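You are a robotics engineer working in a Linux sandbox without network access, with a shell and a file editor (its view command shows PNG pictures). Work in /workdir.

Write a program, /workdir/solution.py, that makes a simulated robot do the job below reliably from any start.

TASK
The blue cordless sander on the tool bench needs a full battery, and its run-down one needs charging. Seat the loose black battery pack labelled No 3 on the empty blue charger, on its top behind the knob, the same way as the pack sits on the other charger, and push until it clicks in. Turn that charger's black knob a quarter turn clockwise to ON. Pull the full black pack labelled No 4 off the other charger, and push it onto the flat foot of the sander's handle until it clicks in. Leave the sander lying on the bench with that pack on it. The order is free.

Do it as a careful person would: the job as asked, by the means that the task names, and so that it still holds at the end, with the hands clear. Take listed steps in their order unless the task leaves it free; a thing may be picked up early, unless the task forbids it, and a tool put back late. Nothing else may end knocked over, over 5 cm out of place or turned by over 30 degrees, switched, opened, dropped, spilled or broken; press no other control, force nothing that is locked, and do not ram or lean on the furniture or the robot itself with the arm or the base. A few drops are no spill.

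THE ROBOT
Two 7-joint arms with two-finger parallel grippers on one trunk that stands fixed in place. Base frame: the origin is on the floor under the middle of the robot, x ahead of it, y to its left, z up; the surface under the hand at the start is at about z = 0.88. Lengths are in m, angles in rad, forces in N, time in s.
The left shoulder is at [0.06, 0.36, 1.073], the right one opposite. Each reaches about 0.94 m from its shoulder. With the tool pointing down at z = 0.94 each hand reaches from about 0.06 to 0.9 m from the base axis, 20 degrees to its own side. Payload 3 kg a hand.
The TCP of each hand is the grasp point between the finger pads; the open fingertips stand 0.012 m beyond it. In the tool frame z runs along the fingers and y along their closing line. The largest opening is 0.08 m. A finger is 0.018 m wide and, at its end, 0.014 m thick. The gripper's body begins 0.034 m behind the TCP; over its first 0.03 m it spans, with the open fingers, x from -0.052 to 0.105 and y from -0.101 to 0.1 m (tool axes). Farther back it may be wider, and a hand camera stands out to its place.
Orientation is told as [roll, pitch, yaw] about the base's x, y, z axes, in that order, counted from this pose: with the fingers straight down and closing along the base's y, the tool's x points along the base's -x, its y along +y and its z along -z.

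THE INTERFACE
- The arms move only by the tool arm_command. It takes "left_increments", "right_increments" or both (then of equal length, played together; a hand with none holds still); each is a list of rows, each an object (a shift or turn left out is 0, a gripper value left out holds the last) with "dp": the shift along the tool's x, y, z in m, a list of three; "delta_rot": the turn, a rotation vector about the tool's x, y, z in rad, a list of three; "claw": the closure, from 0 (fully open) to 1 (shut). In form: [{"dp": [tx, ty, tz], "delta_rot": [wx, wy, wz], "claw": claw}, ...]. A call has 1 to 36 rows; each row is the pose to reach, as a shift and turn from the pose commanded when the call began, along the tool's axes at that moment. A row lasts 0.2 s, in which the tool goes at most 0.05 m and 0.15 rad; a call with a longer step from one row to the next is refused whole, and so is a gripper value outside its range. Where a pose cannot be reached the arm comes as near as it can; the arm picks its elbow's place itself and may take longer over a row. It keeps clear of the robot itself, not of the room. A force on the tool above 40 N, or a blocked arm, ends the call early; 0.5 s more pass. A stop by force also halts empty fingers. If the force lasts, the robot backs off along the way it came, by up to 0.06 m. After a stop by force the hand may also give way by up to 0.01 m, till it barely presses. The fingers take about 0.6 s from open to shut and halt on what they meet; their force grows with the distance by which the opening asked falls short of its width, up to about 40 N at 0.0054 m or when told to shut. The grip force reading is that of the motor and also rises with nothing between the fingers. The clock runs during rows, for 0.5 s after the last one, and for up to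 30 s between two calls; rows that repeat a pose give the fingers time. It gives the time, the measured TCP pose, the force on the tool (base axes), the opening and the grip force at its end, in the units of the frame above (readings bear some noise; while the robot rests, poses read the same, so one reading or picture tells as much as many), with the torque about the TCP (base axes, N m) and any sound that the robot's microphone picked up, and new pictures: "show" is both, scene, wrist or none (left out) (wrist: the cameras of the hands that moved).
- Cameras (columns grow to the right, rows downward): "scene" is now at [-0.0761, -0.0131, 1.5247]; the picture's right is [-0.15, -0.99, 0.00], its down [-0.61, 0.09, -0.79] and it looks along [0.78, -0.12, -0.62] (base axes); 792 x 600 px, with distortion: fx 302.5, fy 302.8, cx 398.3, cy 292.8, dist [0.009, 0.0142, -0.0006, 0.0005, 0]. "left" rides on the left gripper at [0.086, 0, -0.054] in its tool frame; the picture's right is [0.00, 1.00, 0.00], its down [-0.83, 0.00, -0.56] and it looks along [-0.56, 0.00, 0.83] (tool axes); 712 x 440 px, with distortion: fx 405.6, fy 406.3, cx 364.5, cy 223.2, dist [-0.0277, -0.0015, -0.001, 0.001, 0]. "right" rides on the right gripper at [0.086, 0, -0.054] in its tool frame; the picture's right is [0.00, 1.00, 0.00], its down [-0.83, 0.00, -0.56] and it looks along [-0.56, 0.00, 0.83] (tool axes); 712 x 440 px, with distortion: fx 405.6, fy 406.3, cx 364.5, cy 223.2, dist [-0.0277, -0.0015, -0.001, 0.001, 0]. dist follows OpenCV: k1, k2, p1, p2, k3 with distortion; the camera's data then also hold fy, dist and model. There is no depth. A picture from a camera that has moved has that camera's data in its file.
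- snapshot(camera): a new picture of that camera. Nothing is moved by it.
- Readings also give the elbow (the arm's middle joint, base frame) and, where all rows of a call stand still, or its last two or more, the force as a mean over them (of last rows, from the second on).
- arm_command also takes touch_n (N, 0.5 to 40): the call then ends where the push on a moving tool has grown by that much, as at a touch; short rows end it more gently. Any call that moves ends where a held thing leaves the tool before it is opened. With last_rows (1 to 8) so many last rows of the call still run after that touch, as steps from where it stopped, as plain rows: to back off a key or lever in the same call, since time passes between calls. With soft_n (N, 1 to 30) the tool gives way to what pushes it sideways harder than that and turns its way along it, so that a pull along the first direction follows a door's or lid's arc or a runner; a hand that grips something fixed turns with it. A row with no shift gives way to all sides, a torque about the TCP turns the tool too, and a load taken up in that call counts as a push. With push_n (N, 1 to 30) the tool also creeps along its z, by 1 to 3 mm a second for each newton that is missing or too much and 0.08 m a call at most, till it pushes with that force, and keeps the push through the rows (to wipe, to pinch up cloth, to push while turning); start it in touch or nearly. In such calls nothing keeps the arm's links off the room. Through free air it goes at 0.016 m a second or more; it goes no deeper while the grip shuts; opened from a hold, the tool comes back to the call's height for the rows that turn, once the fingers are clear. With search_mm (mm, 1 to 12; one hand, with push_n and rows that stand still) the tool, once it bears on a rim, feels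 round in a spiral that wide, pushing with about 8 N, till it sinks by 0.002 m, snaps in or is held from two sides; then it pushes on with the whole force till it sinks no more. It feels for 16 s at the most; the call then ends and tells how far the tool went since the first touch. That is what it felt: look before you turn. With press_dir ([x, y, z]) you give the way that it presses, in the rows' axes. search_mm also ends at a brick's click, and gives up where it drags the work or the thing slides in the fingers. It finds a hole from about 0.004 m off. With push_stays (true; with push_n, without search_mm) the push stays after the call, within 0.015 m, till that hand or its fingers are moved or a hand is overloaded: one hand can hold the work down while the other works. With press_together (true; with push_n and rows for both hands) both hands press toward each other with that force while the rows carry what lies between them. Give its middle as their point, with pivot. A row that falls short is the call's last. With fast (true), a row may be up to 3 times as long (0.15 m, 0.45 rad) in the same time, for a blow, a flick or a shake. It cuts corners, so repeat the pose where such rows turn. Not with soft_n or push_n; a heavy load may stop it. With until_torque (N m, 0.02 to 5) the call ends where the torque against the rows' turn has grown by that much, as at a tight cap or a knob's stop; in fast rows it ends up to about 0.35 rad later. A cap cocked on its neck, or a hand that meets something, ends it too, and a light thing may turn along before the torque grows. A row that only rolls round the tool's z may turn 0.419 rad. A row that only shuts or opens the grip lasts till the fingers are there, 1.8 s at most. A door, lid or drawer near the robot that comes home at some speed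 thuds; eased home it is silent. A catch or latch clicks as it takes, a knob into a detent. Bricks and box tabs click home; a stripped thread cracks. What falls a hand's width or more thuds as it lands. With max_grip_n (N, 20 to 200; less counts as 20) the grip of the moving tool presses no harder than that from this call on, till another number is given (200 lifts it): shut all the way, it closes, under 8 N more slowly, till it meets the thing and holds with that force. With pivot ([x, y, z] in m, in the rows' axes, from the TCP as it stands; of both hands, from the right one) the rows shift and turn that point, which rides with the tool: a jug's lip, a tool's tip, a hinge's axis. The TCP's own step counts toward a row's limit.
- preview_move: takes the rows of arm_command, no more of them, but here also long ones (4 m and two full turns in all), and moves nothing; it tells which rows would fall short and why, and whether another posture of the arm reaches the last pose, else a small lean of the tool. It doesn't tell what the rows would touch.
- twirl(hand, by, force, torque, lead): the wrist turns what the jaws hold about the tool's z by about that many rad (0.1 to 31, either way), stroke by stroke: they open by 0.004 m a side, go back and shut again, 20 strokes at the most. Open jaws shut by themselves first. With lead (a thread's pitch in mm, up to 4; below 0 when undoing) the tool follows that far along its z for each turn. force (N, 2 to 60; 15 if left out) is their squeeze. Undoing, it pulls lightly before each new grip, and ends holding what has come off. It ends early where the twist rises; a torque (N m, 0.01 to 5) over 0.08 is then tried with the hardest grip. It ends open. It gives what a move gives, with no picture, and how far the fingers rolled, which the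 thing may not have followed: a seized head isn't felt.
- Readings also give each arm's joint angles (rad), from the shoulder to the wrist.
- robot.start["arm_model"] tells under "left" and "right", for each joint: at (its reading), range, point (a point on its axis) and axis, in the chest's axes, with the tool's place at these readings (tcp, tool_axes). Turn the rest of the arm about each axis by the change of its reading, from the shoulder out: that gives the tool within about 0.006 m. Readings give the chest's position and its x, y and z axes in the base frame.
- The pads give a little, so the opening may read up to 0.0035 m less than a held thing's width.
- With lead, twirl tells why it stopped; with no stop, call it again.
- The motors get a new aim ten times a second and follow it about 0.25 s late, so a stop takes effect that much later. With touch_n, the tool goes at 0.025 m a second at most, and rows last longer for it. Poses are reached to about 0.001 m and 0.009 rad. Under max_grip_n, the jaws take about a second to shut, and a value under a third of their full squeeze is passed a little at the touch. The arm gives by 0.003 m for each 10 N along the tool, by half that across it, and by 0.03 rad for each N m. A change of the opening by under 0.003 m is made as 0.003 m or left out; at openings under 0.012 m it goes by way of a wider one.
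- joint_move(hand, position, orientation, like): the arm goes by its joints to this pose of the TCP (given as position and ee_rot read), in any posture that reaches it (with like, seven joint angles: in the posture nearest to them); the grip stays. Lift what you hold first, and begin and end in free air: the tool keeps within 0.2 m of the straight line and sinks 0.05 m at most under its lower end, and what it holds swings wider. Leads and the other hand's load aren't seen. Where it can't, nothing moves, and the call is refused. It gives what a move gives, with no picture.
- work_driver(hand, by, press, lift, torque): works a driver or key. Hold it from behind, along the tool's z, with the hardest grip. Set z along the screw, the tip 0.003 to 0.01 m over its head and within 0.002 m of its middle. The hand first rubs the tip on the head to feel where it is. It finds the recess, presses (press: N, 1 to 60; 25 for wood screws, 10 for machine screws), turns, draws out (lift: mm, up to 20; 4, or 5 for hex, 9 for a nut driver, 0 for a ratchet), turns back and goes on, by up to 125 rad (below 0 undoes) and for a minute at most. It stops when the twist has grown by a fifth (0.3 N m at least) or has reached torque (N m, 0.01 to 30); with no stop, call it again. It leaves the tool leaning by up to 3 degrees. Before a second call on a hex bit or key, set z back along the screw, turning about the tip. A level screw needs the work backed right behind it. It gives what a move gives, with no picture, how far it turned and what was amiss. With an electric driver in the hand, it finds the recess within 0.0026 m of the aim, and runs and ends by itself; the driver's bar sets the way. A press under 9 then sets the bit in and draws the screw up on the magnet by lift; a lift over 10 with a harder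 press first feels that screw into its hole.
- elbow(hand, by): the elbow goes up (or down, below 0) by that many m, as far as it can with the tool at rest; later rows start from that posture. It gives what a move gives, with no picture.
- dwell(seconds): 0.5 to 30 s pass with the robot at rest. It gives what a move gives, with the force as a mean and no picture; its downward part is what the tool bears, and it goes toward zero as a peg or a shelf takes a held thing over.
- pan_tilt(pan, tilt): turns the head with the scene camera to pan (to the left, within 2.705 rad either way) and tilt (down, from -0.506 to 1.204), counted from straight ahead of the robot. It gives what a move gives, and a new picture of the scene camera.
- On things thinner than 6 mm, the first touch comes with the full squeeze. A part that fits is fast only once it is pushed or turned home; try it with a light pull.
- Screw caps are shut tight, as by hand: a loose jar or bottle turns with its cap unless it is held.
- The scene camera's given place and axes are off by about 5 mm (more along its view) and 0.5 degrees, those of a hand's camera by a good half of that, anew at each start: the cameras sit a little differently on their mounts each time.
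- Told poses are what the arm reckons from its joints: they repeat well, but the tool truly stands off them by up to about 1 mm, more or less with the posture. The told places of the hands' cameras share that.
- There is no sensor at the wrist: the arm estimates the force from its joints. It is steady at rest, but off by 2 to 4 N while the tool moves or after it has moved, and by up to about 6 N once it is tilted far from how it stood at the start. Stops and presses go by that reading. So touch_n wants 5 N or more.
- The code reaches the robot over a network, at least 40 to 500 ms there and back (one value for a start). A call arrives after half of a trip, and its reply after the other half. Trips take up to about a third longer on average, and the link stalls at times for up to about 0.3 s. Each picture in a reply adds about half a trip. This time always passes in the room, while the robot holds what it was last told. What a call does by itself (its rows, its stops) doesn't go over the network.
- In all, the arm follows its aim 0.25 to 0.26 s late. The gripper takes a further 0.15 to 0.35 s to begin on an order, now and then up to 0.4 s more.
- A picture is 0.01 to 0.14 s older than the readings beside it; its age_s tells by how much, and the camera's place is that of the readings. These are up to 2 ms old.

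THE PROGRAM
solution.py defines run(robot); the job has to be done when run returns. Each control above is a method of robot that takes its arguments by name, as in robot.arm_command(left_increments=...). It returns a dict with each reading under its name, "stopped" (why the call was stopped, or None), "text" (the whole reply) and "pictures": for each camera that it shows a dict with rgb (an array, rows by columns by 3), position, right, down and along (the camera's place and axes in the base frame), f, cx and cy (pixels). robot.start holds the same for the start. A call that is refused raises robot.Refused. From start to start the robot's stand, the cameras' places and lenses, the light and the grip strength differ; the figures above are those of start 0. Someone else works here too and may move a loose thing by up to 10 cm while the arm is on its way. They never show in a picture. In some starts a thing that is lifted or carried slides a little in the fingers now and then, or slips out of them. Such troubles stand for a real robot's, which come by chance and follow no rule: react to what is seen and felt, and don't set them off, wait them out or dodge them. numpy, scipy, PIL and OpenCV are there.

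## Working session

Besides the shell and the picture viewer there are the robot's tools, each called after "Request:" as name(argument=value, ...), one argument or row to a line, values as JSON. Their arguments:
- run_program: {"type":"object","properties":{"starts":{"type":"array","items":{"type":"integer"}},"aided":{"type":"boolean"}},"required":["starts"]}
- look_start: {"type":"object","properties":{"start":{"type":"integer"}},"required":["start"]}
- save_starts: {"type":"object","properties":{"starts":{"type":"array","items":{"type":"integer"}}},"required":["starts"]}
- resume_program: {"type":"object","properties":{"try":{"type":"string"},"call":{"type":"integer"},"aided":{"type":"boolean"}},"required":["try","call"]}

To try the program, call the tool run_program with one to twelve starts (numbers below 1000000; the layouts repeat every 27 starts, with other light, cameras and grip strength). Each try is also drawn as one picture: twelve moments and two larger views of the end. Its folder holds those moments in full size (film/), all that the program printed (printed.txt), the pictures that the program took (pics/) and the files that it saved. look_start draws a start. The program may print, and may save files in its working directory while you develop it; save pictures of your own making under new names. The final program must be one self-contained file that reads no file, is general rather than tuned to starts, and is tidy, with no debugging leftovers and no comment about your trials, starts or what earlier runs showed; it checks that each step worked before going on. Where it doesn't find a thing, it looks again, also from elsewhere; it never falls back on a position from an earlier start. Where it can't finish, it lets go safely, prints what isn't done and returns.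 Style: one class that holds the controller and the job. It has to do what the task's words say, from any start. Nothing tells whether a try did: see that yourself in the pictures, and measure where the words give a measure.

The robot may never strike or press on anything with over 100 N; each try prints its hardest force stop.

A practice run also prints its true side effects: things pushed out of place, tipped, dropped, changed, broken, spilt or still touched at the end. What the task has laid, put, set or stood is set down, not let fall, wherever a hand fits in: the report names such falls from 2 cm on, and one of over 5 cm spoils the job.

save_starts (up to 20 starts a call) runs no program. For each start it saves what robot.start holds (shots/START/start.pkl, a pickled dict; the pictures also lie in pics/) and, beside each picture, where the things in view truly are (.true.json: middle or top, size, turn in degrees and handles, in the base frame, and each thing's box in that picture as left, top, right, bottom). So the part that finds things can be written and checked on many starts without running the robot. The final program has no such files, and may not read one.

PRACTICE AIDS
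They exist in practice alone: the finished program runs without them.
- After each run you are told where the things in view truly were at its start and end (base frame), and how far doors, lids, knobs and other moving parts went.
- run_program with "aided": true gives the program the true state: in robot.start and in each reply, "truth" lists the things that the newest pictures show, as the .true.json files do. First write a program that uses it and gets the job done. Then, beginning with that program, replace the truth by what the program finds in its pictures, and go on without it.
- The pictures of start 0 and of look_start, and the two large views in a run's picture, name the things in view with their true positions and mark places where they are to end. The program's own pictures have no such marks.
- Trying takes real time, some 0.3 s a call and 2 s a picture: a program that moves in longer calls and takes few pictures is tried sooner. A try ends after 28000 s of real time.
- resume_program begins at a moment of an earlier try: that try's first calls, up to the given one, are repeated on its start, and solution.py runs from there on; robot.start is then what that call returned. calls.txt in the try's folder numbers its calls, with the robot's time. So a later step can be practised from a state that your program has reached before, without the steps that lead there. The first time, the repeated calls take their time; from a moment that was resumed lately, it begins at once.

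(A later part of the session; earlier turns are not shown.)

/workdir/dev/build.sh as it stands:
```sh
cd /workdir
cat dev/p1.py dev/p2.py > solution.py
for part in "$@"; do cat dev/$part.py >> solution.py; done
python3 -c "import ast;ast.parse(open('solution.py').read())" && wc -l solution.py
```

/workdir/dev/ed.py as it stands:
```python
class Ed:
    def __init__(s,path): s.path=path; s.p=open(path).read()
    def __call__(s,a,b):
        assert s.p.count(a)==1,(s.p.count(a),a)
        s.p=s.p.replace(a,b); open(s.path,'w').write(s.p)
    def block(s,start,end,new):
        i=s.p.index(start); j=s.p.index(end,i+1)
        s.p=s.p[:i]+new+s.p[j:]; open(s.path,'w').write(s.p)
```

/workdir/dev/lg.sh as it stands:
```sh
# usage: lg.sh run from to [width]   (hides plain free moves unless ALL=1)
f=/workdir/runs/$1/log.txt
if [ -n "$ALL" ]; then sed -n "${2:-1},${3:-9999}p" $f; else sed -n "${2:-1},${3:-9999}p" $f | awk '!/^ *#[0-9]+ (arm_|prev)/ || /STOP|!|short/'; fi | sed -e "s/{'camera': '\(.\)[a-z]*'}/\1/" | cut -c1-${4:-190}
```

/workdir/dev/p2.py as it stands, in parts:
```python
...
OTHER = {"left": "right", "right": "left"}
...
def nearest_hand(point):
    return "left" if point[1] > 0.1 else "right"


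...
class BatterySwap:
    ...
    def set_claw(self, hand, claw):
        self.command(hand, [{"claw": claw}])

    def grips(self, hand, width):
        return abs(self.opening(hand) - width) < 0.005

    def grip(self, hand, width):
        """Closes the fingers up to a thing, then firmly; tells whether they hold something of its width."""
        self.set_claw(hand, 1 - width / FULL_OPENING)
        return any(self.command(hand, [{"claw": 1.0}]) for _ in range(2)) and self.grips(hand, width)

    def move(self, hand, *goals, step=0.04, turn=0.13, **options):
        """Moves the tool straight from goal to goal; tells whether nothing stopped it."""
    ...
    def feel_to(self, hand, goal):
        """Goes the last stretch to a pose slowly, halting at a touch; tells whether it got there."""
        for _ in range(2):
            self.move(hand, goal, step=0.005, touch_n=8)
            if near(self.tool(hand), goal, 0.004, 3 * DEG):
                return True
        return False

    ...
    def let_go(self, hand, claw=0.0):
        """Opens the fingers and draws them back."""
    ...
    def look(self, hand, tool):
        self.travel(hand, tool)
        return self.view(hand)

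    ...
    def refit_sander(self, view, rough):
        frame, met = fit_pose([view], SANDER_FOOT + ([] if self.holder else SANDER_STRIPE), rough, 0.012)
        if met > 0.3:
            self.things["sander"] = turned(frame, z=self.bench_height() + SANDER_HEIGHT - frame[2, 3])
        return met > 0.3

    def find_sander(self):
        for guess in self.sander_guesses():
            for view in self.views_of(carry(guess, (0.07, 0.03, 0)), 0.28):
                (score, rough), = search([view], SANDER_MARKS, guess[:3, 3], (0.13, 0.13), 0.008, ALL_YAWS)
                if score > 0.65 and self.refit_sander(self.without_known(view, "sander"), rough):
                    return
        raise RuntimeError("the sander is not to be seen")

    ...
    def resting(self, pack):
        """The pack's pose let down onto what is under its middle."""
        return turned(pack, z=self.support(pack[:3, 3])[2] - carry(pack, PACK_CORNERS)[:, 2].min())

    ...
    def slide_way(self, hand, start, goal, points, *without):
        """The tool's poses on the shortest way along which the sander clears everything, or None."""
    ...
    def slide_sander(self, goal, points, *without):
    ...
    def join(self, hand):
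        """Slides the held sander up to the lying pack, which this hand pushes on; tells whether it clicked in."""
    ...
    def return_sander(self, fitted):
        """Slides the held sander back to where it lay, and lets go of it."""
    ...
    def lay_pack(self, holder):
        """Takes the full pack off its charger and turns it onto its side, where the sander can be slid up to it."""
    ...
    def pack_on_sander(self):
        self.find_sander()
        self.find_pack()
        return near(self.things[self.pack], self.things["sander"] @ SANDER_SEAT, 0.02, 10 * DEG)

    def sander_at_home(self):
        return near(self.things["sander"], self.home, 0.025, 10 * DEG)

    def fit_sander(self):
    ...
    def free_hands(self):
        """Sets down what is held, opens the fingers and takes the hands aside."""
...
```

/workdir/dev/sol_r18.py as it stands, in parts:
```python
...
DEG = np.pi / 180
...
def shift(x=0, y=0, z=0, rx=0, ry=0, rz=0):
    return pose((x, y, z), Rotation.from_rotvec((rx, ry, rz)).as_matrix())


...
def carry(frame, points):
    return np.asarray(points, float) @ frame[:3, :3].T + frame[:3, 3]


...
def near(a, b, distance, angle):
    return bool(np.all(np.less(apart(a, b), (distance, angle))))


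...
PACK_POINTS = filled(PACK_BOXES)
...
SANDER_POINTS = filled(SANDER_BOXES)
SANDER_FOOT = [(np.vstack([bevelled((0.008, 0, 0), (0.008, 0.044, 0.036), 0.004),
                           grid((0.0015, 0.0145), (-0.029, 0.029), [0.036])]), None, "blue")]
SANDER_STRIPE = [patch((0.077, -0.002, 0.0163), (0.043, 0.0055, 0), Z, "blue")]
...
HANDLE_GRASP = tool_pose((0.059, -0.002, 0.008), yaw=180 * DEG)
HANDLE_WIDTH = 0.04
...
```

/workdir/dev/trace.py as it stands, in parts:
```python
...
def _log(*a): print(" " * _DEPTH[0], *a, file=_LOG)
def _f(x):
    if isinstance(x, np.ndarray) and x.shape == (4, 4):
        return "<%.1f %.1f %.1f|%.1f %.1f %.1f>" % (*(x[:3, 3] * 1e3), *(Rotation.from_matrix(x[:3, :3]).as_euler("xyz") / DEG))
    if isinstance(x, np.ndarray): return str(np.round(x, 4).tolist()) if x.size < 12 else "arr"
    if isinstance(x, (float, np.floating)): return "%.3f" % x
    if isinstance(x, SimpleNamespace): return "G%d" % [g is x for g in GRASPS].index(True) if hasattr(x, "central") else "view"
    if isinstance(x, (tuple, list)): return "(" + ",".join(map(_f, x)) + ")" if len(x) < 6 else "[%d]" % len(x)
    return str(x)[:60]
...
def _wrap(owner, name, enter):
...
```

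View /workdir/runs/018_start17/film.png

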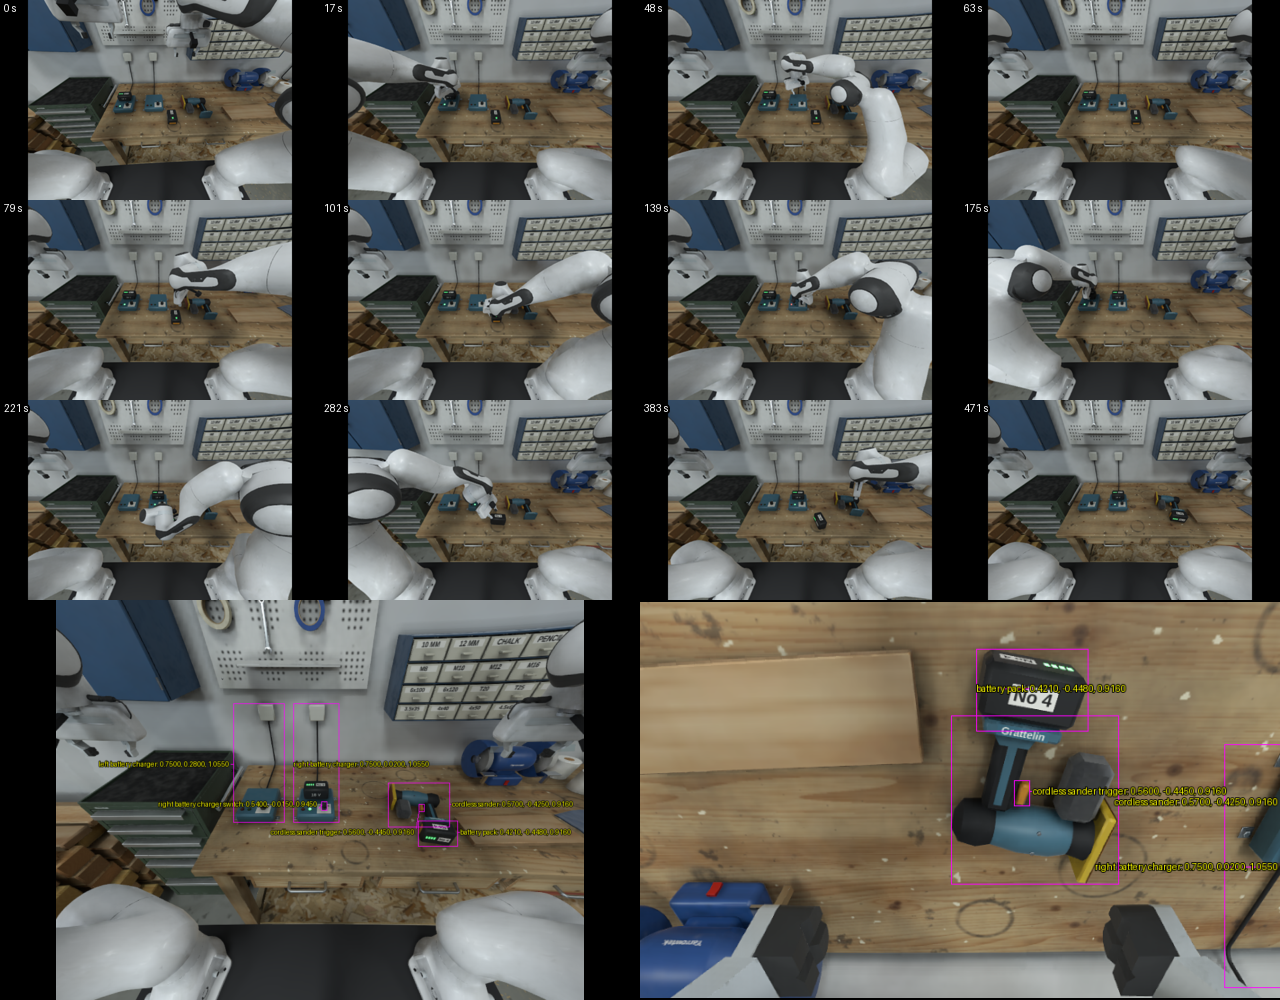

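```bash
cd /workdir && ALL=1 sh dev/lg.sh 018_start17 290 385 200 | grep -v "fit_pack\|identify_pack\|accept_pack"; echo; n=$(grep -n ">hold_sander" runs/018_start19/log.txt | cut -d: -f1); ALL=1 sh dev/lg.sh 018_start19 $n $((n+22)) 200
```

```text
     =well_held True <380.9 -146.7 945.6|-89.9 -0.1 15.4> held <0.1 -0.1 8.3|90.1 -0.3 179.9> 
    =hover True  
    #155 arm_ {'touch_n': 7} l n20 t350 p[381.5,-146.7,923.1] r[0.0,-0.3,15.3] F[0.3,0.3,-5.3] o59.4 q[48,20,10,116,-5,45,76] STOP row 18 (left hand): TOUCH; the commanded pose now lies on the row's l
    >let_go left
     #156 arm_  l n1 t352 p[380.7,-147.4,923.5] r[0.0,-0.3,15.3] F[0.0,0.4,0.6] o80.1 q[48,20,10,116,-5,45,76]
     #157 arm_  l n4 t353 p[380.3,-146.6,998.0] r[0.0,-0.3,15.3] F[0.2,-0.1,-0.9] o80.1 q[47,13,11,113,-3,54,75]
  >hold_sander right
   #158 arm_  r n1 t354 p[379.7,-519.8,1280.3] r[0.0,0.1,0.0] F[0.6,-1.4,-0.8] o80.1 q[1,-36,-18,120,-11,95,-15]
   #159 arm_  l n20 t359 p[382.0,486.0,1262.6] r[-0.4,0.0,0.9] F[0.4,-0.9,0.7] o80.1 q[26,-45,-30,124,-20,97,3]
   #160 arm_  l n3 t361 p[382.5,520.8,1278.3] r[-0.1,0.0,0.0] F[0.7,-1.5,0.0] o80.1 q[26,-44,-32,119,-22,99,-2]
   #161 arm_  r n20 t366 p[447.6,-428.1,1095.7] r[0.1,0.1,129.9] F[-0.2,-1.2,-0.4] o80.1 q[36,-38,-40,142,-25,70,-118]
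   #162 arm_  r n9 t368 p[474.6,-393.2,1023.8] r[0.1,0.0,-179.8] F[0.0,-1.5,0.1] o80.1 q[53,-33,-55,145,-31,60,-160]
   #163 snap r Tb(380 -147 916 y-165 t90)
   =refit_sander True <415.7 -389.6 915.8|0.0 0.0 -0.4> 
   #164 arm_  r n1 t370 p[474.6,-393.2,1023.9] r[0.1,0.0,-179.8] F[-0.1,-1.7,0.1] o63.9 q[53,-33,-55,145,-31,60,-160]
   #165 arm_  r n2 t371 p[474.8,-391.3,973.9] r[0.1,-0.1,179.7] F[-0.4,-0.6,-0.3] o63.9 q[56,-28,-61,149,-33,51,-160]
   #166 arm_ {'touch_n': 8} r n11 t373 p[475.1,-392.0,964.3] r[0.2,-0.1,179.6] F[0.6,0.3,0.4] o63.9 q[57,-27,-63,149,-32,49,-160] STOP row 4 (right hand): TOUCH; the commanded pose now lies on the row
   #167 arm_ {'touch_n': 8} r n9 t374 p[475.1,-392.0,964.3] r[0.1,-0.1,179.6] F[0.0,-0.3,-0.2] o63.9 q[57,-27,-63,149,-32,49,-160] STOP row 2 (right hand): TOUCH; the commanded pose now lies on the ro
   >let_go right,0.200
    #168 arm_  r n1 t375 p[475.1,-391.9,964.3] r[0.1,-0.1,179.7] F[-0.3,-0.6,-0.3] o63.9 q[57,-27,-63,149,-32,49,-160]
    #169 arm_  r n4 t376 p[474.2,-391.3,1039.6] r[0.1,0.0,179.7] F[0.6,-1.2,-0.5] o63.9 q[52,-35,-53,144,-31,63,-159]
   #170 arm_  r n1 t378 p[474.2,-391.4,1039.3] r[-0.4,0.0,179.7] F[0.8,-0.6,-0.6] o80.1 q[52,-35,-53,144,-31,63,-160]
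   >find_sander 
    #171 arm_  r n20 t382 p[466.8,-394.1,1103.1] r[-0.1,10.2,59.8] F[1.2,-1.7,-3.0] o80.1 q[27,-25,-24,136,-19,74,-48]
    #172 arm_  r n1 t384 p[466.9,-394.1,1103.3] r[-0.1,10.2,59.8] F[1.3,-1.6,-2.8] o80.1 q[27,-25,-24,136,-19,74,-48]
    #173 snap r Tc(451 -451.8 916 y-10 t90)
    =search ((0.927,<445.7 -447.6 915.8|0.0 0.0 -10.0>))  
    =refit_sander True <455.9 -453.9 915.8|0.0 0.0 -9.4> 
   #174 arm_  r n1 t385 p[466.9,-394.1,1103.2] r[-0.1,10.2,59.8] F[1.3,-1.5,-2.9] o80.1 q[27,-25,-24,136,-19,74,-48]
   #175 arm_  r n19 t390 p[514.1,-465.4,1024.4] r[0.1,0.3,170.7] F[0.3,-0.1,0.5] o80.1 q[52,-24,-63,137,-25,57,-164]
   #176 snap r
   =refit_sander True <451.5 -452.3 915.8|0.0 0.0 -9.8> 
   #177 arm_  r n1 t392 p[514.0,-465.4,1024.5] r[0.1,0.3,170.7] F[0.4,-0.1,0.6] o63.9 q[52,-24,-63,137,-25,57,-164]
   #178 arm_  r n2 t393 p[509.0,-464.6,973.3] r[0.1,-0.4,170.1] F[1.9,0.2,-0.1] o63.9 q[56,-18,-69,141,-23,48,-166]
   #179 arm_ {'touch_n': 8} r n10 t396 p[509.8,-463.8,924.7] r[-0.1,0.1,170.1] F[0.4,-1.3,0.5] o63.9 q[71,-8,-85,144,-13,37,-173]
   #180 arm_  r n1 t397 p[509.6,-464.0,924.1] r[-0.1,0.1,170.1] F[0.7,-1.1,0.3] o40.2 q[71,-8,-85,144,-13,37,-174]
   #181 arm_  r n1 t398 p[509.6,-464.0,924.1] r[-0.1,0.1,170.2] F[1.2,-0.9,1.1] o40.2 q[71,-8,-85,144,-13,37,-174]
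  >join left
   >slide_sander <396.9 -204.5 915.7|0.0 0.0 -75.0>,arr
    #182 arm_  r n29 t405 p[410.4,-261.5,923.1] r[-0.1,-0.2,105.1] F[-3.6,-4.8,10.4] o39.9 q[48,-19,-36,161,-19,36,-76]
   >line_up left,0
    #183 arm_  l n20 t410 p[375.0,-121.4,1059.4] r[0.0,-4.7,-75.0] F[-1.5,-0.7,-0.9] o80.1 q[62,3,-6,118,2,55,-20]
    #184 arm_  l n1 t411 p[375.1,-121.3,1059.4] r[0.0,-4.8,-74.9] F[-1.6,-0.6,-0.7] o80.1 q[62,3,-6,118,2,55,-20]
    #185 snap l Tc(398.7 -209.8 916 y-75 t90)
    =refit_sander True <399.7 -208.1 915.8|-0.1 0.3 -74.2> 
    #186 arm_  r n7 t413 p[401.7,-238.5,922.9] r[-0.1,0.2,104.5] F[2.0,-2.0,-2.7] o39.9 q[49,-19,-33,162,-18,36,-72]
    #187 arm_  l n5 t415 p[375.5,-124.2,1060.2] r[-0.1,-5.3,-74.9] F[-0.1,-2.1,0.4] o80.1 q[62,3,-6,118,3,54,-20]
    #188 snap l Tc(391.4 -185.4 916 y-76 t90)
    =refit_sander True <392.1 -186.6 915.8|0.0 0.0 -74.7> 
   =line_up True  
   >push_on left
    #189 arm_  l n1 t417 p[375.5,-124.2,1060.2] r[-0.1,-5.3,-74.9] F[-0.2,-2.2,0.5] o39.9 q[62,3,-6,118,3,54,-20]
    #190 arm_  l n7 t419 p[366.6,-95.6,974.5] r[0.5,-14.7,-74.6] F[0.7,-0.9,0.0] o39.9 q[61,3,-5,136,10,28,-27]
    #191 arm_ {'touch_n': 8} l n11 t422 p[367.1,-96.2,923.0] r[-0.2,-15.0,-74.4] F[-1.5,0.6,0.3] o39.9 q[59,9,-3,137,15,21,-31]
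    >press left,[0.2664, -0.9639, -0.0],0.060
     #192 arm_  l n2 t424 p[368.0,-99.5,923.2] r[-0.2,-15.0,-74.4] F[-0.6,-0.2,0.8] o39.9 q[60,9,-3,136,15,21,-31]
     #193 arm_  l n2 t425 p[368.2,-102.6,923.2] r[-0.2,-15.0,-74.4] F[-0.1,0.4,1.0] o39.9 q[60,10,-3,136,14,21,-31]
     #194 arm_  l n2 t426 p[369.2,-104.8,923.3] r[-0.2,-15.0,-74.4] F[-1.5,-0.4,0.4] o39.9 q[64,10,-7,135,16,22,-32]
     #195 arm_  l n2 t427 p[370.0,-108.2,922.9] r[-0.2,-15.0,-74.4] F[-0.9,0.9,0.6] o39.9 q[64,10,-7,134,16,22,-32]
     #196 arm_  l n2 t428 p[371.2,-111.3,922.8] r[-0.2,-15.0,-74.4] F[-1.6,1.8,1.4] o39.9 q[64,11,-7,134,16,22,-31]
     #197 arm_  l n2 t429 p[371.2,-113.7,922.6] r[-0.2,-15.0,-74.4] F[-0.9,1.6,1.9] o39.9 q[64,11,-7,133,16,22,-31]
     #198 arm_  l n2 t430 p[372.6,-115.4,922.7] r[-0.2,-14.9,-74.5] F[-1.5,3.0,0.2] o39.9 q[64,11,-7,133,16,23,-31]
     #199 arm_  l n2 t432 p[373.3,-116.9,922.7] r[-0.3,-14.7,-74.7] F[-3.1,11.3,0.4] o39.9 q[64,12,-7,132,16,23,-31]
     #200 arm_  l n2 t433 p[373.8,-118.0,922.3] r[-0.3,-14.5,-74.8] F[-4.8,14.6,-0.5] o39.9 q[64,12,-7,132,16,23,-31]
     #201 arm_  l n2 t434 p[373.9,-119.9,921.1] r[-0.3,-14.3,-74.7] F[-6.6,18.8,-0.5] o39.9 q[64,12,-7,131,15,23,-31]
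     #202 arm_  l n2 t435 p[374.7,-121.5,920.6] r[-0.4,-14.1,-74.8] F[-6.7,19.9,-0.2] o39.9 q[64,13,-7,131,15,24,-31] !heard: snap
     #203 arm_  l n2 t436 p[374.1,-119.4,922.3] r[-0.3,-14.7,-74.8] F[-2.5,10.2,2.6] o39.9 q[64,12,-7,132,16,23,-31]
    =press True  
    #204 arm_  l n6 t438 p[367.2,-98.6,983.8] r[-0.3,-15.4,-74.2] F[-1.3,-0.4,0.3] o39.9 q[63,2,-7,135,11,29,-27]
    #205 arm_  l n1 t440 p[366.5,-98.9,984.4] r[0.0,-15.5,-74.2] F[-0.6,-1.9,-0.4] o80.1 q[63,2,-7,135,10,29,-27]
   =push_on True  
  =join True  
  >return_sander True
   #206 arm_  l n20 t445 p[379.2,520.1,1281.0] r[0.2,-0.1,0.2] F[0.1,-0.6,0.1] o80.1 q[21,-42,-29,120,-20,98,-5]
   #207 arm_  l n2 t446 p[379.3,519.7,1281.1] r[0.3,-0.1,0.2] F[-0.3,-0.6,0.3] o80.1 q[21,-42,-29,120,-20,98,-5]
   >slide_sander <451.5 -452.3 915.8|0.0 0.0 -9.8>,arr,pack No 4
    #208 arm_  r n29 t452 p[503.1,-465.7,921.6] r[-0.1,0.5,169.6] F[-0.7,-1.8,-6.0] o39.9 q[67,-10,-83,145,-17,37,-171]
   >let_go right,0.200
    #209 arm_  r n1 t454 p[503.8,-465.6,922.2] r[-0.1,0.8,169.7] F[-0.3,-1.5,-0.9] o63.9 q[68,-10,-83,145,-17,36,-171]
    #210 arm_  r n4 t456 p[502.8,-465.6,999.3] r[-0.1,0.9,169.7] F[0.2,0.7,-1.9] o63.9 q[51,-23,-63,141,-26,52,-163]
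   #211 arm_  r n1 t457 p[502.7,-465.6,999.6] r[-0.1,0.8,169.7] F[0.4,0.1,-1.7] o80.1 q[51,-23,-63,141,-26,52,-163]
  >pack_on_sander 
   >find_sander 
    #212 arm_  r n19 t462 p[506.4,-468.6,1101.8] r[0.3,9.8,59.8] F[0.7,-1.1,-2.4] o80.1 q[26,-17,-33,129,-19,71,-58]
    #213 snap r Tc(450.5 -452.7 916 y-11 t90) Tb(421 -448 916 y-101 t90)
    =search ((0.885,<441.3 -446.4 914.4|0.0 0.0 -10.0>))  
    =refit_sander True <446.4 -453.3 915.8|0.0 0.0 -12.1> 
   >find_pack 
    #214 arm_  r n13 t466 p[383.3,-447.7,1098.0] r[0.0,9.8,0.3] F[1.7,-1.8,0.0] o80.1 q[13,-36,-23,145,-14,80,-1]
    #215 snap r

  >hold_sander right
   #137 arm_  r n1 t280 p[379.7,-518.7,1280.8] r[-0.1,0.1,0.1] F[-0.7,1.2,-0.7] o79.9 q[4,-37,-20,120,-12,95,-13]
   #138 arm_  l n20 t285 p[400.8,310.8,1184.6] r[-0.1,-0.1,10.1] F[0.3,-1.8,-0.3] o79.6 q[38,-43,-22,138,-15,83,34]
   #139 arm_  l n8 t287 p[378.0,519.3,1280.6] r[0.2,-0.3,0.3] F[-0.9,-2.8,1.0] o79.6 q[36,-49,-36,119,-27,103,4]
   #140 arm_  r n20 t292 p[447.8,-428.7,1095.5] r[0.1,0.1,129.8] F[-0.6,1.1,0.6] o79.9 q[40,-40,-43,142,-28,72,-116]
   #141 arm_  r n9 t294 p[475.0,-393.2,1023.9] r[0.2,0.0,-179.9] F[-0.6,-0.1,0.2] o79.9 q[57,-37,-58,145,-36,62,-157]
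   #142 snap r Tb(376 -150 916 y-150 t90)
   =refit_sander True <416.5 -390.6 915.7|0.0 0.0 -0.3> 
   #143 arm_  r n1 t296 p[474.9,-393.3,1024.0] r[0.2,0.0,-180.0] F[-0.5,-0.1,0.1] o64.1 q[57,-37,-58,145,-36,62,-157]
   #144 arm_  r n2 t297 p[475.6,-393.3,973.4] r[0.1,0.0,-180.0] F[-1.4,-0.4,0.2] o64.1 q[60,-32,-65,148,-37,53,-157]
   #145 arm_ {'touch_n': 8} r n10 t300 p[475.5,-392.3,924.2] r[-0.3,0.0,179.5] F[-0.7,0.6,1.5] o64.1 q[67,-25,-76,150,-37,43,-157]
   #146 arm_  r n1 t301 p[475.6,-392.3,924.3] r[-0.3,0.0,179.6] F[-0.6,0.7,1.4] o40.0 q[67,-25,-76,150,-37,43,-157]
   #147 arm_  r n1 t302 p[475.6,-392.2,924.3] r[-0.3,0.0,179.6] F[-0.6,0.7,1.4] o0.0 q[67,-25,-76,150,-37,43,-157]
   >let_go right,0.200
    #148 arm_  r n1 t304 p[475.6,-392.3,924.3] r[-0.3,0.0,179.6] F[-0.6,0.8,1.4] o63.9 q[67,-25,-76,150,-37,43,-157]
    #149 arm_  r n4 t305 p[475.4,-392.7,999.8] r[-0.3,0.1,179.6] F[-0.5,-0.1,-1.3] o63.9 q[58,-35,-61,146,-36,58,-157]
   #150 arm_  r n1 t306 p[475.4,-392.8,998.8] r[-0.3,0.0,179.6] F[-0.3,0.0,-0.4] o79.9 q[58,-35,-62,146,-36,58,-157]
   >find_sander 
    #151 arm_  r n20 t311 p[466.7,-394.7,1103.4] r[-0.1,9.9,59.8] F[-0.4,1.0,-0.1] o79.9 q[31,-26,-28,136,-21,74,-47]
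    #152 arm_  r n1 t312 p[466.8,-394.7,1103.3] r[-0.1,9.9,59.9] F[-0.4,0.9,-0.2] o79.9 q[31,-26,-28,136,-21,74,-47]
    #153 snap r Tc(441.8 -320.8 916 y3 t90)
    =search ((0.839,<438.5 -312.6 915.7|0.0 0.0 0.0>))  
    =refit_sander True <443.1 -321.3 915.7|0.0 0.0 3.2> 
```

```bash
cd /workdir && ls runs/018_start17 runs/018_start17/film; cat runs/018_start17/printed.txt | head; sed -n 165,182p runs/018_start17/calls.txt | cut -c1-250
```

```text
runs/018_start17:
calls.txt
film
film.png
log.txt
pics
printed.txt
solution.py

runs/018_start17/film:
00_0s.png
01_17s.png
02_48s.png
03_63s.png
04_79s.png
05_101s.png
06_139s.png
07_175s.png
08_221s.png
09_282s.png
10_383s.png
11_471s.png
The job is done.
165 370.9 s arm_command
166 372.6 s arm_command
167 373.8 s arm_command
168 374.8 s arm_command
169 376.4 s arm_command
170 377.7 s arm_command
171 382.5 s arm_command
172 383.5 s arm_command
173 383.7 s snapshot
174 385.2 s arm_command
175 389.8 s arm_command
176 390.1 s snapshot
177 391.6 s arm_command
178 392.8 s arm_command
179 395.6 s arm_command
180 397.1 s arm_command
181 398.4 s arm_command
182 405.1 s arm_command
```

```bash
cd /workdir && cp solution.py /tmp/keep_solution.py && cat > solution.py <<'E'
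def show(r):
    for t in r.get("truth", []):
        if t["name"] == "cordless sander": print(round(r.get("time_s", 0), 1), t["centre"], t["yaw"])
def run(robot):
    r = robot.arm_command(right_increments=[{"dp": [0, 0, 0.025]}, {"dp": [0, 0, 0.05]}], show="scene"); show(r)
    for _ in range(3):
        r = robot.arm_command(right_increments=[{"dp": [0, 0, 0]}], show="both"); show(r)
    r = robot.arm_command(right_increments=[{"dp": [0, 0, -0.04 * k]} for k in (1, 2, 3, 4)], show="both"); show(r)
E
```

```text
(no output)
```

Request:
resume_program(
  try="018_start17",
  call=164,
  aided=true,
)

```text
start 17: the program ran to its end; ended at 377 s after 5 calls; force stops 1, the hardest at 40 N; side effects: none; picture: runs/019_start17/film.png
truly, at the start (base frame, m): right battery charger middle [0.75, 0.02, 1.055], turned -90.0 degrees; right battery charger switch middle [0.54, -0.015, 0.945], turned to 0.0 degrees (shut 0.0, open 90.0); left battery charger middle [0.75, 0.28, 1.055], turned -90.0 degrees; cordless sander middle [0.528, -0.34, 0.916], turned -90.0 degrees
truly, at the end (base frame, m): right battery charger middle [0.75, 0.02, 1.055], turned -90.0 degrees; right battery charger switch middle [0.54, -0.015, 0.945], turned to 90.0 degrees (shut 0.0, open 90.0); left battery charger middle [0.75, 0.28, 1.055], turned -90.0 degrees; cordless sander middle [0.57, -0.422, 0.916], turned -100.0 degrees; cordless sander trigger middle [0.561, -0.441, 0.916], slid to -0.0 (shut 0.0, open 0.006); battery pack middle [0.38, -0.147, 0.916], turned -165.0 degrees; spanners drawer middle [0.524, -0.45, 0.751], slid to 0.0 (shut 0.0, open 0.337); first screw cabinet drawer middle [0.908, -0.398, 1.227], slid to -0.0 (shut 0.0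, open 0.12)
truly, parts that move: right battery charger switch turns from 0 (shut) to 90 (open) degrees: 0 at the start, 0 to 90 on the way, 90 at the end; cordless sander trigger slides from 0 (shut) to 6 (open) mm: -0 at the start, -0 to -0 on the way, -0 at the end; left battery charger switch turns from 0 (shut) to 90 (open) degrees: 90 at the start, 90 to 90 on the way, 90 at the end; drivers drawer slides from 0 (shut) to 337 (open) mm: 0 at the start, 0 to 0 on the way, 0 at the end; spanners drawer slides from 0 (shut) to 337 (open) mm: 0 at the start, 0 to 0 on the way, 0 at the end; first screw cabinet drawer slides from 0 (shut) to 120 (open) mm: -0 at the start, -0 to -0 on the way, -0 at the end
370.9 [0.553, -0.388, 0.916] -96.0
372.0 [0.57, -0.422, 0.916] -100.0
373.3 [0.57, -0.422, 0.916] -100.0
374.5 [0.57, -0.422, 0.916] -100.0
376.4 [0.57, -0.422, 0.916] -100.0
```

```bash
cd /workdir && cat > solution.py <<'E'
def run(robot):
    r = robot.arm_command(right_increments=[{"dp": [0, 0, -0.04 * k]} for k in (1, 2)], show="both")
E
```

```text
(no output)
```

Request:
resume_program(
  try="018_start17",
  call=169,
  aided=true,
)

```text
start 17: the program ran to its end; ended at 378 s after 1 calls; force stops 0; side effects: orbital was pushed out of place; picture: runs/020_start17/film.png
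truly, at the start (base frame, m): right battery charger middle [0.75, 0.02, 1.055], turned -90.0 degrees; right battery charger switch middle [0.54, -0.015, 0.945], turned to 0.0 degrees (shut 0.0, open 90.0); left battery charger middle [0.75, 0.28, 1.055], turned -90.0 degrees; cordless sander middle [0.528, -0.34, 0.916], turned -90.0 degrees
truly, at the end (base frame, m): right battery charger middle [0.75, 0.02, 1.055], turned -90.0 degrees; right battery charger switch middle [0.54, -0.015, 0.945], turned to 90.0 degrees (shut 0.0, open 90.0); left battery charger middle [0.75, 0.28, 1.055], turned -90.0 degrees; cordless sander middle [0.57, -0.422, 0.916], turned -100.0 degrees; cordless sander trigger middle [0.561, -0.441, 0.916], slid to -0.0 (shut 0.0, open 0.006); battery pack middle [0.38, -0.147, 0.916], turned -165.0 degrees; spanners drawer middle [0.524, -0.45, 0.751], slid to 0.0 (shut 0.0, open 0.337); first screw cabinet drawer middle [0.908, -0.398, 1.227], slid to -0.0 (shut 0.0, open 0.12); reveal board middle [0.46, -0.78, 0.891], turned -88.0 degrees
truly, parts that move: right battery charger switch turns from 0 (shut) to 90 (open) degrees: 0 at the start, 0 to 90 on the way, 90 at the end; cordless sander trigger slides from 0 (shut) to 6 (open) mm: -0 at the start, -0 to -0 on the way, -0 at the end; spanners drawer slides from 0 (shut) to 337 (open) mm: 0 at the start, 0 to 0 on the way, 0 at the end; first screw cabinet drawer slides from 0 (shut) to 120 (open) mm: -0 at the start, -0 to -0 on the way, -0 at the end
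```

```bash
cd /workdir
n=$(grep -n "#41 " runs/018_start15/log.txt | cut -d: -f1); ALL=1 sh dev/lg.sh 018_start15 $n $((n+16)) 260; grep -n "Tc(\|>hold_sander\|=join" data/r16/s4/log.txt | cut -c1-120 | head -30; n=$(grep -n ">hold_sander" runs/018_start13/log.txt | cut -d: -f1); ALL=1 sh dev/lg.sh 018_start13 $n $((n+14)) 160
```

```text
   #41 arm_  r n1 t88 p[419.8,-169.7,965.7] r[0.2,-0.3,179.9] F[-0.3,0.5,1.2] o80.0 q[44,-15,-16,152,-6,43,-147]
   #42 arm_ {'touch_n': 8} r n11 t91 p[419.7,-169.0,910.4] r[0.2,-0.3,-179.6] F[-0.7,-0.6,0.6] o80.0 q[44,-7,-17,154,-4,33,-149]
   #43 arm_  r n1 t93 p[419.8,-168.9,910.7] r[0.2,0.2,-179.6] F[0.3,-1.0,0.2] o72.0 q[44,-7,-17,155,-5,32,-149]
   #44 arm_  r n1 t94 p[419.7,-169.0,910.6] r[0.2,0.3,-179.6] F[-1.2,-1.2,0.1] o72.0 q[44,-7,-17,155,-5,32,-149]
   #45 arm_  r n9 t96 p[420.4,-168.5,932.4] r[0.2,0.4,-179.7] F[-0.6,-0.3,-0.5] o73.6 q[44,-11,-16,154,-6,36,-148] STOP row 8 (right hand): the force on the tool passed its limit at 40 N (the readings are from 
   >recover right
    >put_down 
     #46 arm_ {'touch_n': 7} r n20 t98 p[420.4,-168.5,932.2] r[0.1,0.5,-179.7] F[-1.1,0.3,-1.4] o72.0 q[44,-11,-16,154,-6,36,-148] STOP row 2 (right hand): TOUCH; the commanded pose now lies on the row's line,as far along as 
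     #47 arm_ {'touch_n': 7} r n20 t99 p[420.2,-168.6,932.2] r[0.1,0.6,-179.7] F[-2.9,-1.0,0.6] o72.0 q[44,-11,-16,154,-6,36,-148] STOP row 3 (right hand): TOUCH; the commanded pose now lies on the row's line,as far along as 
     #48 arm_ {'touch_n': 7} r n20 t100 p[420.5,-168.6,932.1] r[0.0,0.7,-179.7] F[-0.4,1.1,-1.0] o72.0 q[44,-11,-16,154,-6,36,-148] STOP row 3 (right hand): TOUCH; the commanded pose now lies on the row's line,as far along as 
     >let_go right
      #49 arm_  r n1 t101 p[420.6,-168.5,932.1] r[0.5,0.2,-179.6] F[-0.2,0.8,-0.3] o80.0 q[44,-11,-16,154,-6,37,-148]
      #50 arm_  r n4 t103 p[420.1,-169.1,1007.8] r[0.5,0.2,-179.6] F[0.1,-0.3,-1.6] o80.0 q[43,-20,-15,149,-7,50,-147]
    >find_pack 
     #51 arm_  r n20 t108 p[400.8,-202.4,1097.5] r[0.1,9.7,59.7] F[-1.2,-0.2,0.4] o80.0 q[20,-27,7,140,-2,74,-33]
     #52 arm_  r n1 t108 p[400.9,-202.3,1097.5] r[0.1,9.7,59.8] F[-1.3,0.0,0.3] o80.0 q[20,-27,7,140,-2,74,-33]
     #53 snap r Tb(420 -169 910 y0 t0)
5:   #3 pan_ {'pan': 0,'tilt': 0.7} Tc(416 -340 916 y0 t90) Tb(630 330 960 y-90 t0)
240:  >hold_sander right
258:    #152 snap {'camera': 'left'} Tc(398.7 -156.8 916 y-75 t90)
262:  =join False  
277:    #161 snap {'camera': 'right'} Tc(421.1 -339 916 y-1 t90)
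287:  >hold_sander right
291:   #167 snap {'camera': 'right'} Tc(423.7 -386 916 y-7 t90)
314:    #182 snap {'camera': 'left'} Tc(398.7 -154.8 916 y-75 t90)
318:  =join False  
332:    #190 snap {'camera': 'right'} Tc(428.1 -384.9 916 y-8 t90)
342:  >hold_sander right
357:    #203 snap {'camera': 'left'} Tc(397.7 -155.8 916 y-75 t90)
361:  =join False  
375:    #211 snap {'camera': 'right'} Tc(435.1 -386.9 916 y-8 t90)
385:  >hold_sander right
400:    #224 snap {'camera': 'left'} Tc(396.7 -154.8 916 y-75 t90)
404:  =join False  
425:    #236 snap {'camera': 'right'} Tc(440.6 -385.9 916 y-9 t90)
435:  >hold_sander right
450:    #249 snap {'camera': 'left'} Tc(396.7 -155.8 916 y-75 t90)
454:  =join False  
468:    #257 snap {'camera': 'right'} Tc(445.5 -384.7 916 y-11 t90)
478:  >hold_sander right
497:  =join False  
511:    #278 snap {'camera': 'right'} Tc(452.5 -385.7 916 y-11 t90)
521:  >hold_sander right
536:    #291 snap {'camera': 'left'} Tc(397.7 -154.8 917 y-75 t90)
540:  =join False  
554:    #299 snap {'camera': 'right'} Tc(457.1 -385.6 916 y-12 t90)
564:  >hold_sander right
  >hold_sander right
   #139 arm_  r n1 t263 p[379.2,-518.9,1280.5] r[0.0,-0.1,-0.2] F[-0.4,1.0,-0.5] o80.0 q[3,-37,-19,120,-11,95,-14]
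   #140 arm_  l n20 t268 p[380.3,519.2,1281.6] r[0.1,-0.1,-0.1] F[0.3,0.3,0.0] o79.5 q[18,-41,-28,119,-18,98,-6]
   #141 arm_  l n1 t269 p[380.2,519.1,1281.5] r[0.1,-0.1,-0.1] F[0.8,0.1,-0.2] o79.5 q[18,-41,-28,120,-18,98,-6]
   #142 arm_  r n20 t273 p[448.6,-391.9,1095.8] r[0.2,0.1,129.7] F[-0.9,1.4,0.0] o80.0 q[39,-37,-38,143,-24,70,-114]
   #143 arm_  r n9 t276 p[475.9,-342.8,1023.6] r[0.2,-0.1,-179.9] F[0.5,1.0,0.9] o80.0 q[57,-31,-52,145,-29,59,-155]
   #144 snap r Tc(336.9 -377.9 916 y1 t90) Tb(384 -95 916 y-164 t90)
   =refit_sander False <416.8 -340.7 915.5|0.0 0.0 0.2> 
   #145 arm_  r n1 t277 p[475.8,-342.8,1023.6] r[0.2,-0.1,-179.9] F[0.5,0.8,1.1] o80.0 q[57,-31,-52,145,-29,59,-155]
   >find_sander 
    #146 arm_  r n20 t281 p[467.5,-344.0,1103.1] r[-0.1,9.7,60.1] F[-0.3,1.8,-0.4] o80.0 q[31,-25,-23,136,-17,74,-43]
    #147 arm_  r n1 t282 p[467.5,-343.9,1103.1] r[-0.1,9.7,60.2] F[-0.5,1.6,-0.6] o80.0 q[31,-25,-23,136,-17,74,-43]
    #148 snap r
    =search ((0.781,<350.8 -390.7 915.5|0.0 0.0 10.0>))  
    =refit_sander True <346.9 -379.7 915.5|0.0 0.0 0.7> 
```

```bash
cd /workdir && python3 - <<'E'
import sys; sys.path.insert(0,'dev')
from ed import Ed
e=Ed('dev/p2.py')
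e('''        self.home = None  # where the sander lay before it was slid
''','''        self.home = None  # where the sander lay when a hand first touched it, until it is back there
''')
e.block('    def hold_sander(self, hand):','    def slide_way(self','''    def sander_stays(self, hand):
        """Tells whether the hand's camera shows the sander where it is believed to lie."""
        frame, met = fit_pose([self.view(hand)], SANDER_FOOT + SANDER_STRIPE, self.things["sander"], 0.012)
        return met > 0.3 and near(frame, self.things["sander"], 0.008, 5 * DEG)

    def grip_handle(self, hand):
        """Grips the sander's handle, making sure at each stage that it is still there; tells whether it holds."""
        planned = self.things["sander"]
        view = self.look(hand, planned @ HANDLE_GRASP @ shift(z=-0.1))
        if not self.refit_sander(view, planned) or not near(self.things["sander"], planned, 0.012, 8 * DEG):
            return False
        tool = self.things["sander"] @ HANDLE_GRASP
        self.set_claw(hand, 0.2)
        if not self.move(hand, tool @ shift(z=-0.06)) or not self.sander_stays(hand):
            return False
        touched = not self.feel_to(hand, tool)
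        if not touched and not self.sander_stays(hand):
            return False
        if self.home is None:
            self.home = self.things["sander"]
        return not touched and self.grip(hand, HANDLE_WIDTH)

    def hold_sander(self, hand):
        for _ in range(4):
            if self.grip_handle(hand):
                self.holder = hand
                return
            self.let_go(hand, 0.2)
            self.set_claw(hand, 0.0)
            self.find_sander()
        raise RuntimeError("the sander's handle can't be gripped")

''')
e('''            if not done:
                raise RuntimeError("the sander was stopped on its way")
''','''            if not done or not self.grips(hand, HANDLE_WIDTH):
                raise RuntimeError("the sander does not come along")
''')
e('''            self.slide_sander(self.home, SANDER_POINTS)
        self.let_go(hand, 0.2)
''','''            self.slide_sander(self.home, SANDER_POINTS)
        self.home = None
        self.let_go(hand, 0.2)
''')
e.block('    def sander_at_home(self):','    def free_hands(self):','''    def fit_sander(self):
        self.pack = "pack No 4"
        for _ in range(4):
            fitted = self.pack_on_sander()
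            holder = nearest_hand(self.things["sander"][:3, 3])
            if self.home is not None:
                self.hold_sander(holder)
            elif fitted:
                return
            else:
                self.lay_pack(holder)
                self.hold_sander(holder)
                fitted = self.join(OTHER[holder])
            self.return_sander(fitted)
        raise RuntimeError("the pack does not hold on the sander")

''')
e('''        below = carry(self.resting(self.tool(self.carrier) @ self.held), PACK_POINTS)
''','''        self.set_claw(self.carrier, 1.0)  # a stop may have halted fingers that are empty
        below = carry(self.resting(self.tool(self.carrier) @ self.held), PACK_POINTS)
''')
t=Ed('dev/trace.py')
t('"knob_angle", "search", "search_leaning_pack")','"knob_angle", "search", "search_leaning_pack")')
t('''for _n in ("accept_pack", "refit_sander", "well_held", "plan"): _wrap(BatterySwap, _n, False)
''','''for _n in ("accept_pack", "refit_sander", "well_held", "plan", "sander_stays"): _wrap(BatterySwap, _n, False)
_fit_pose = fit_pose
def fit_pose(views, shapes, frame, *a, **k):
    r = _fit_pose(views, shapes, frame, *a, **k)
    if shapes[0] is SANDER_FOOT[0]: _log("=fit_sander_edges", _f(frame), "->", _f(r))
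    return r
''')
E
sh dev/build.sh trace
```

```text
1351 solution.py
```

Request:
run_program(
  starts=[17,19,13,23],
  aided=true,
)

```text
start 17: the program ran to its end; ended at 397 s after 188 calls; force stops 0; side effects: none; picture: runs/021_start17/film.png
truly, at the start (base frame, m): right battery charger middle [0.75, 0.02, 1.055], turned -90.0 degrees; right battery charger switch middle [0.54, -0.015, 0.945], turned to 0.0 degrees (shut 0.0, open 90.0); left battery charger middle [0.75, 0.28, 1.055], turned -90.0 degrees; cordless sander middle [0.528, -0.34, 0.916], turned -90.0 degrees
truly, at the end (base frame, m): right battery charger middle [0.75, 0.02, 1.055], turned -90.0 degrees; right battery charger switch middle [0.54, -0.015, 0.945], turned to 90.0 degrees (shut 0.0, open 90.0); left battery charger middle [0.75, 0.28, 1.055], turned -90.0 degrees; cordless sander middle [0.526, -0.342, 0.916], turned -91.0 degrees; battery pack middle [0.383, -0.391, 0.916], turned -91.0 degrees; cordless sander trigger middle [0.52, -0.363, 0.916], slid to -0.0 (shut 0.0, open 0.006)
truly, parts that move: right battery charger switch turns from 0 (shut) to 90 (open) degrees: 0 at the start, 0 to 90 on the way, 90 at the end; cordless sander trigger slides from 0 (shut) to 6 (open) mm: -0 at the start, -0 to -0 on the way, -0 at the end; left battery charger switch turns from 0 (shut) to 90 (open) degrees: 90 at the start, 90 to 90 on the way, 90 at the end; drivers drawer slides from 0 (shut) to 337 (open) mm: 0 at the start, 0 to 0 on the way, 0 at the end; spanners drawer slides from 0 (shut) to 337 (open) mm: 0 at the start, 0 to 0 on the way, 0 at the end
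The job is done.

start 19: the program ran to its end; ended at 471 s after 236 calls; force stops 0; side effects: none; picture: runs/021_start19/film.png
truly, at the start (base frame, m): right battery charger middle [0.75, 0.02, 1.055], turned -90.0 degrees; right battery charger switch middle [0.54, -0.015, 0.945], turned to 0.0 degrees (shut 0.0, open 90.0); left battery charger middle [0.75, 0.28, 1.055], turned -90.0 degrees; cordless sander middle [0.528, -0.34, 0.916], turned -90.0 degrees
truly, at the end (base frame, m): right battery charger middle [0.75, 0.02, 1.055], turned -90.0 degrees; right battery charger switch middle [0.54, -0.015, 0.945], turned to 90.0 degrees (shut 0.0, open 90.0); left battery charger middle [0.75, 0.28, 1.055], turned -90.0 degrees; cordless sander middle [0.578, -0.315, 0.916], turned -91.0 degrees; battery pack middle [0.434, -0.362, 0.916], turned -91.0 degrees
truly, parts that move: right battery charger switch turns from 0 (shut) to 90 (open) degrees: 0 at the start, 0 to 90 on the way, 90 at the end; cordless sander trigger slides from 0 (shut) to 6 (open) mm: -0 at the start, -0 to -0 on the way, -0 at the end; left battery charger switch turns from 0 (shut) to 90 (open) degrees: 90 at the start, 90 to 90 on the way, 90 at the end; drivers drawer slides from 0 (shut) to 337 (open) mm: 0 at the start, 0 to 0 on the way, 0 at the end; spanners drawer slides from 0 (shut) to 337 (open) mm: 0 at the start, 0 to 0 on the way, 0 at the end; first screw cabinet drawer slides from 0 (shut) to 120 (open) mm: -0 at the start, -0 to -0 on the way, -0 at the end; seventh screw cabinet drawer slides from 0 (shut) to 120 (open) mm: 0 at the start, 0 to 0 on the way, 0 at the end; second screw cabinet drawer slides from 0 (shut)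 to 120 (open) mm: 0 at the start, 0 to 0 on the way, 0 at the end
The job is done.

start 13: the program ran to its end; ended at 353 s after 189 calls; force stops 0; side effects: none; picture: runs/021_start13/film.png
truly, at the start (base frame, m): right battery charger middle [0.75, 0.07, 1.055], turned -90.0 degrees; right battery charger switch middle [0.54, 0.035, 0.945], turned to 0.0 degrees (shut 0.0, open 90.0); left battery charger middle [0.75, 0.33, 1.055], turned -90.0 degrees; cordless sander middle [0.528, -0.29, 0.916], turned -90.0 degrees
truly, at the end (base frame, m): right battery charger middle [0.75, 0.07, 1.055], turned -90.0 degrees; right battery charger switch middle [0.54, 0.035, 0.945], turned to 90.0 degrees (shut 0.0, open 90.0); left battery charger middle [0.75, 0.33, 1.055], turned -90.0 degrees; cordless sander middle [0.529, -0.29, 0.916], turned -91.0 degrees; battery pack middle [0.385, -0.339, 0.916], turned -91.0 degrees; left battery charger switch middle [0.54, 0.295, 0.945], turned to 90.0 degrees (shut 0.0, open 90.0); cordless sander trigger middle [0.522, -0.311, 0.916], slid to -0.0 (shut 0.0, open 0.006)
truly, parts that move: right battery charger switch turns from 0 (shut) to 90 (open) degrees: 0 at the start, 0 to 90 on the way, 90 at the end; left battery charger switch turns from 0 (shut) to 90 (open) degrees: 90 at the start, 90 to 90 on the way, 90 at the end; cordless sander trigger slides from 0 (shut) to 6 (open) mm: -0 at the start, -0 to -0 on the way, -0 at the end; drivers drawer slides from 0 (shut) to 337 (open) mm: 0 at the start, 0 to 0 on the way, 0 at the end; spanners drawer slides from 0 (shut) to 337 (open) mm: 0 at the start, 0 to 0 on the way, 0 at the end; first screw cabinet drawer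 slides from 0 (shut) to 120 (open) mm: -0 at the start, -0 to -0 on the way, -0 at the end
The job is done.

start 23: the program ran to its end; ended at 405 s after 212 calls; force stops 0; side effects: none; picture: runs/021_start23/film.png
truly, at the start (base frame, m): right battery charger middle [0.75, 0.02, 1.055], turned -90.0 degrees; right battery charger switch middle [0.54, -0.015, 0.945], turned to 0.0 degrees (shut 0.0, open 90.0); left battery charger middle [0.75, 0.28, 1.055], turned -90.0 degrees; cordless sander middle [0.528, -0.34, 0.916], turned -90.0 degrees
truly, at the end (base frame, m): right battery charger middle [0.75, 0.02, 1.055], turned -90.0 degrees; right battery charger switch middle [0.54, -0.015, 0.945], turned to 90.0 degrees (shut 0.0, open 90.0); left battery charger middle [0.75, 0.28, 1.055], turned -90.0 degrees; cordless sander middle [0.531, -0.344, 0.916], turned -92.0 degrees; battery pack middle [0.386, -0.39, 0.916], turned -92.0 degrees; cordless sander trigger middle [0.524, -0.365, 0.916], slid to -0.0 (shut 0.0, open 0.006)
truly, parts that move: right battery charger switch turns from 0 (shut) to 90 (open) degrees: 0 at the start, 0 to 90 on the way, 90 at the end; cordless sander trigger slides from 0 (shut) to 6 (open) mm: -0 at the start, -0 to -0 on the way, -0 at the end; left battery charger switch turns from 0 (shut) to 90 (open) degrees: 90 at the start, 90 to 90 on the way, 90 at the end; drivers drawer slides from 0 (shut) to 337 (open) mm: 0 at the start, 0 to 0 on the way, 0 at the end; spanners drawer slides from 0 (shut) to 337 (open) mm: 0 at the start, 0 to 0 on the way, 0 at the end; top tool cabinet drawer slides from 0 (shut) to 375 (open) mm: 0 at the start, 0 to 0 on the way, 0 at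 the end
The job is done.
```

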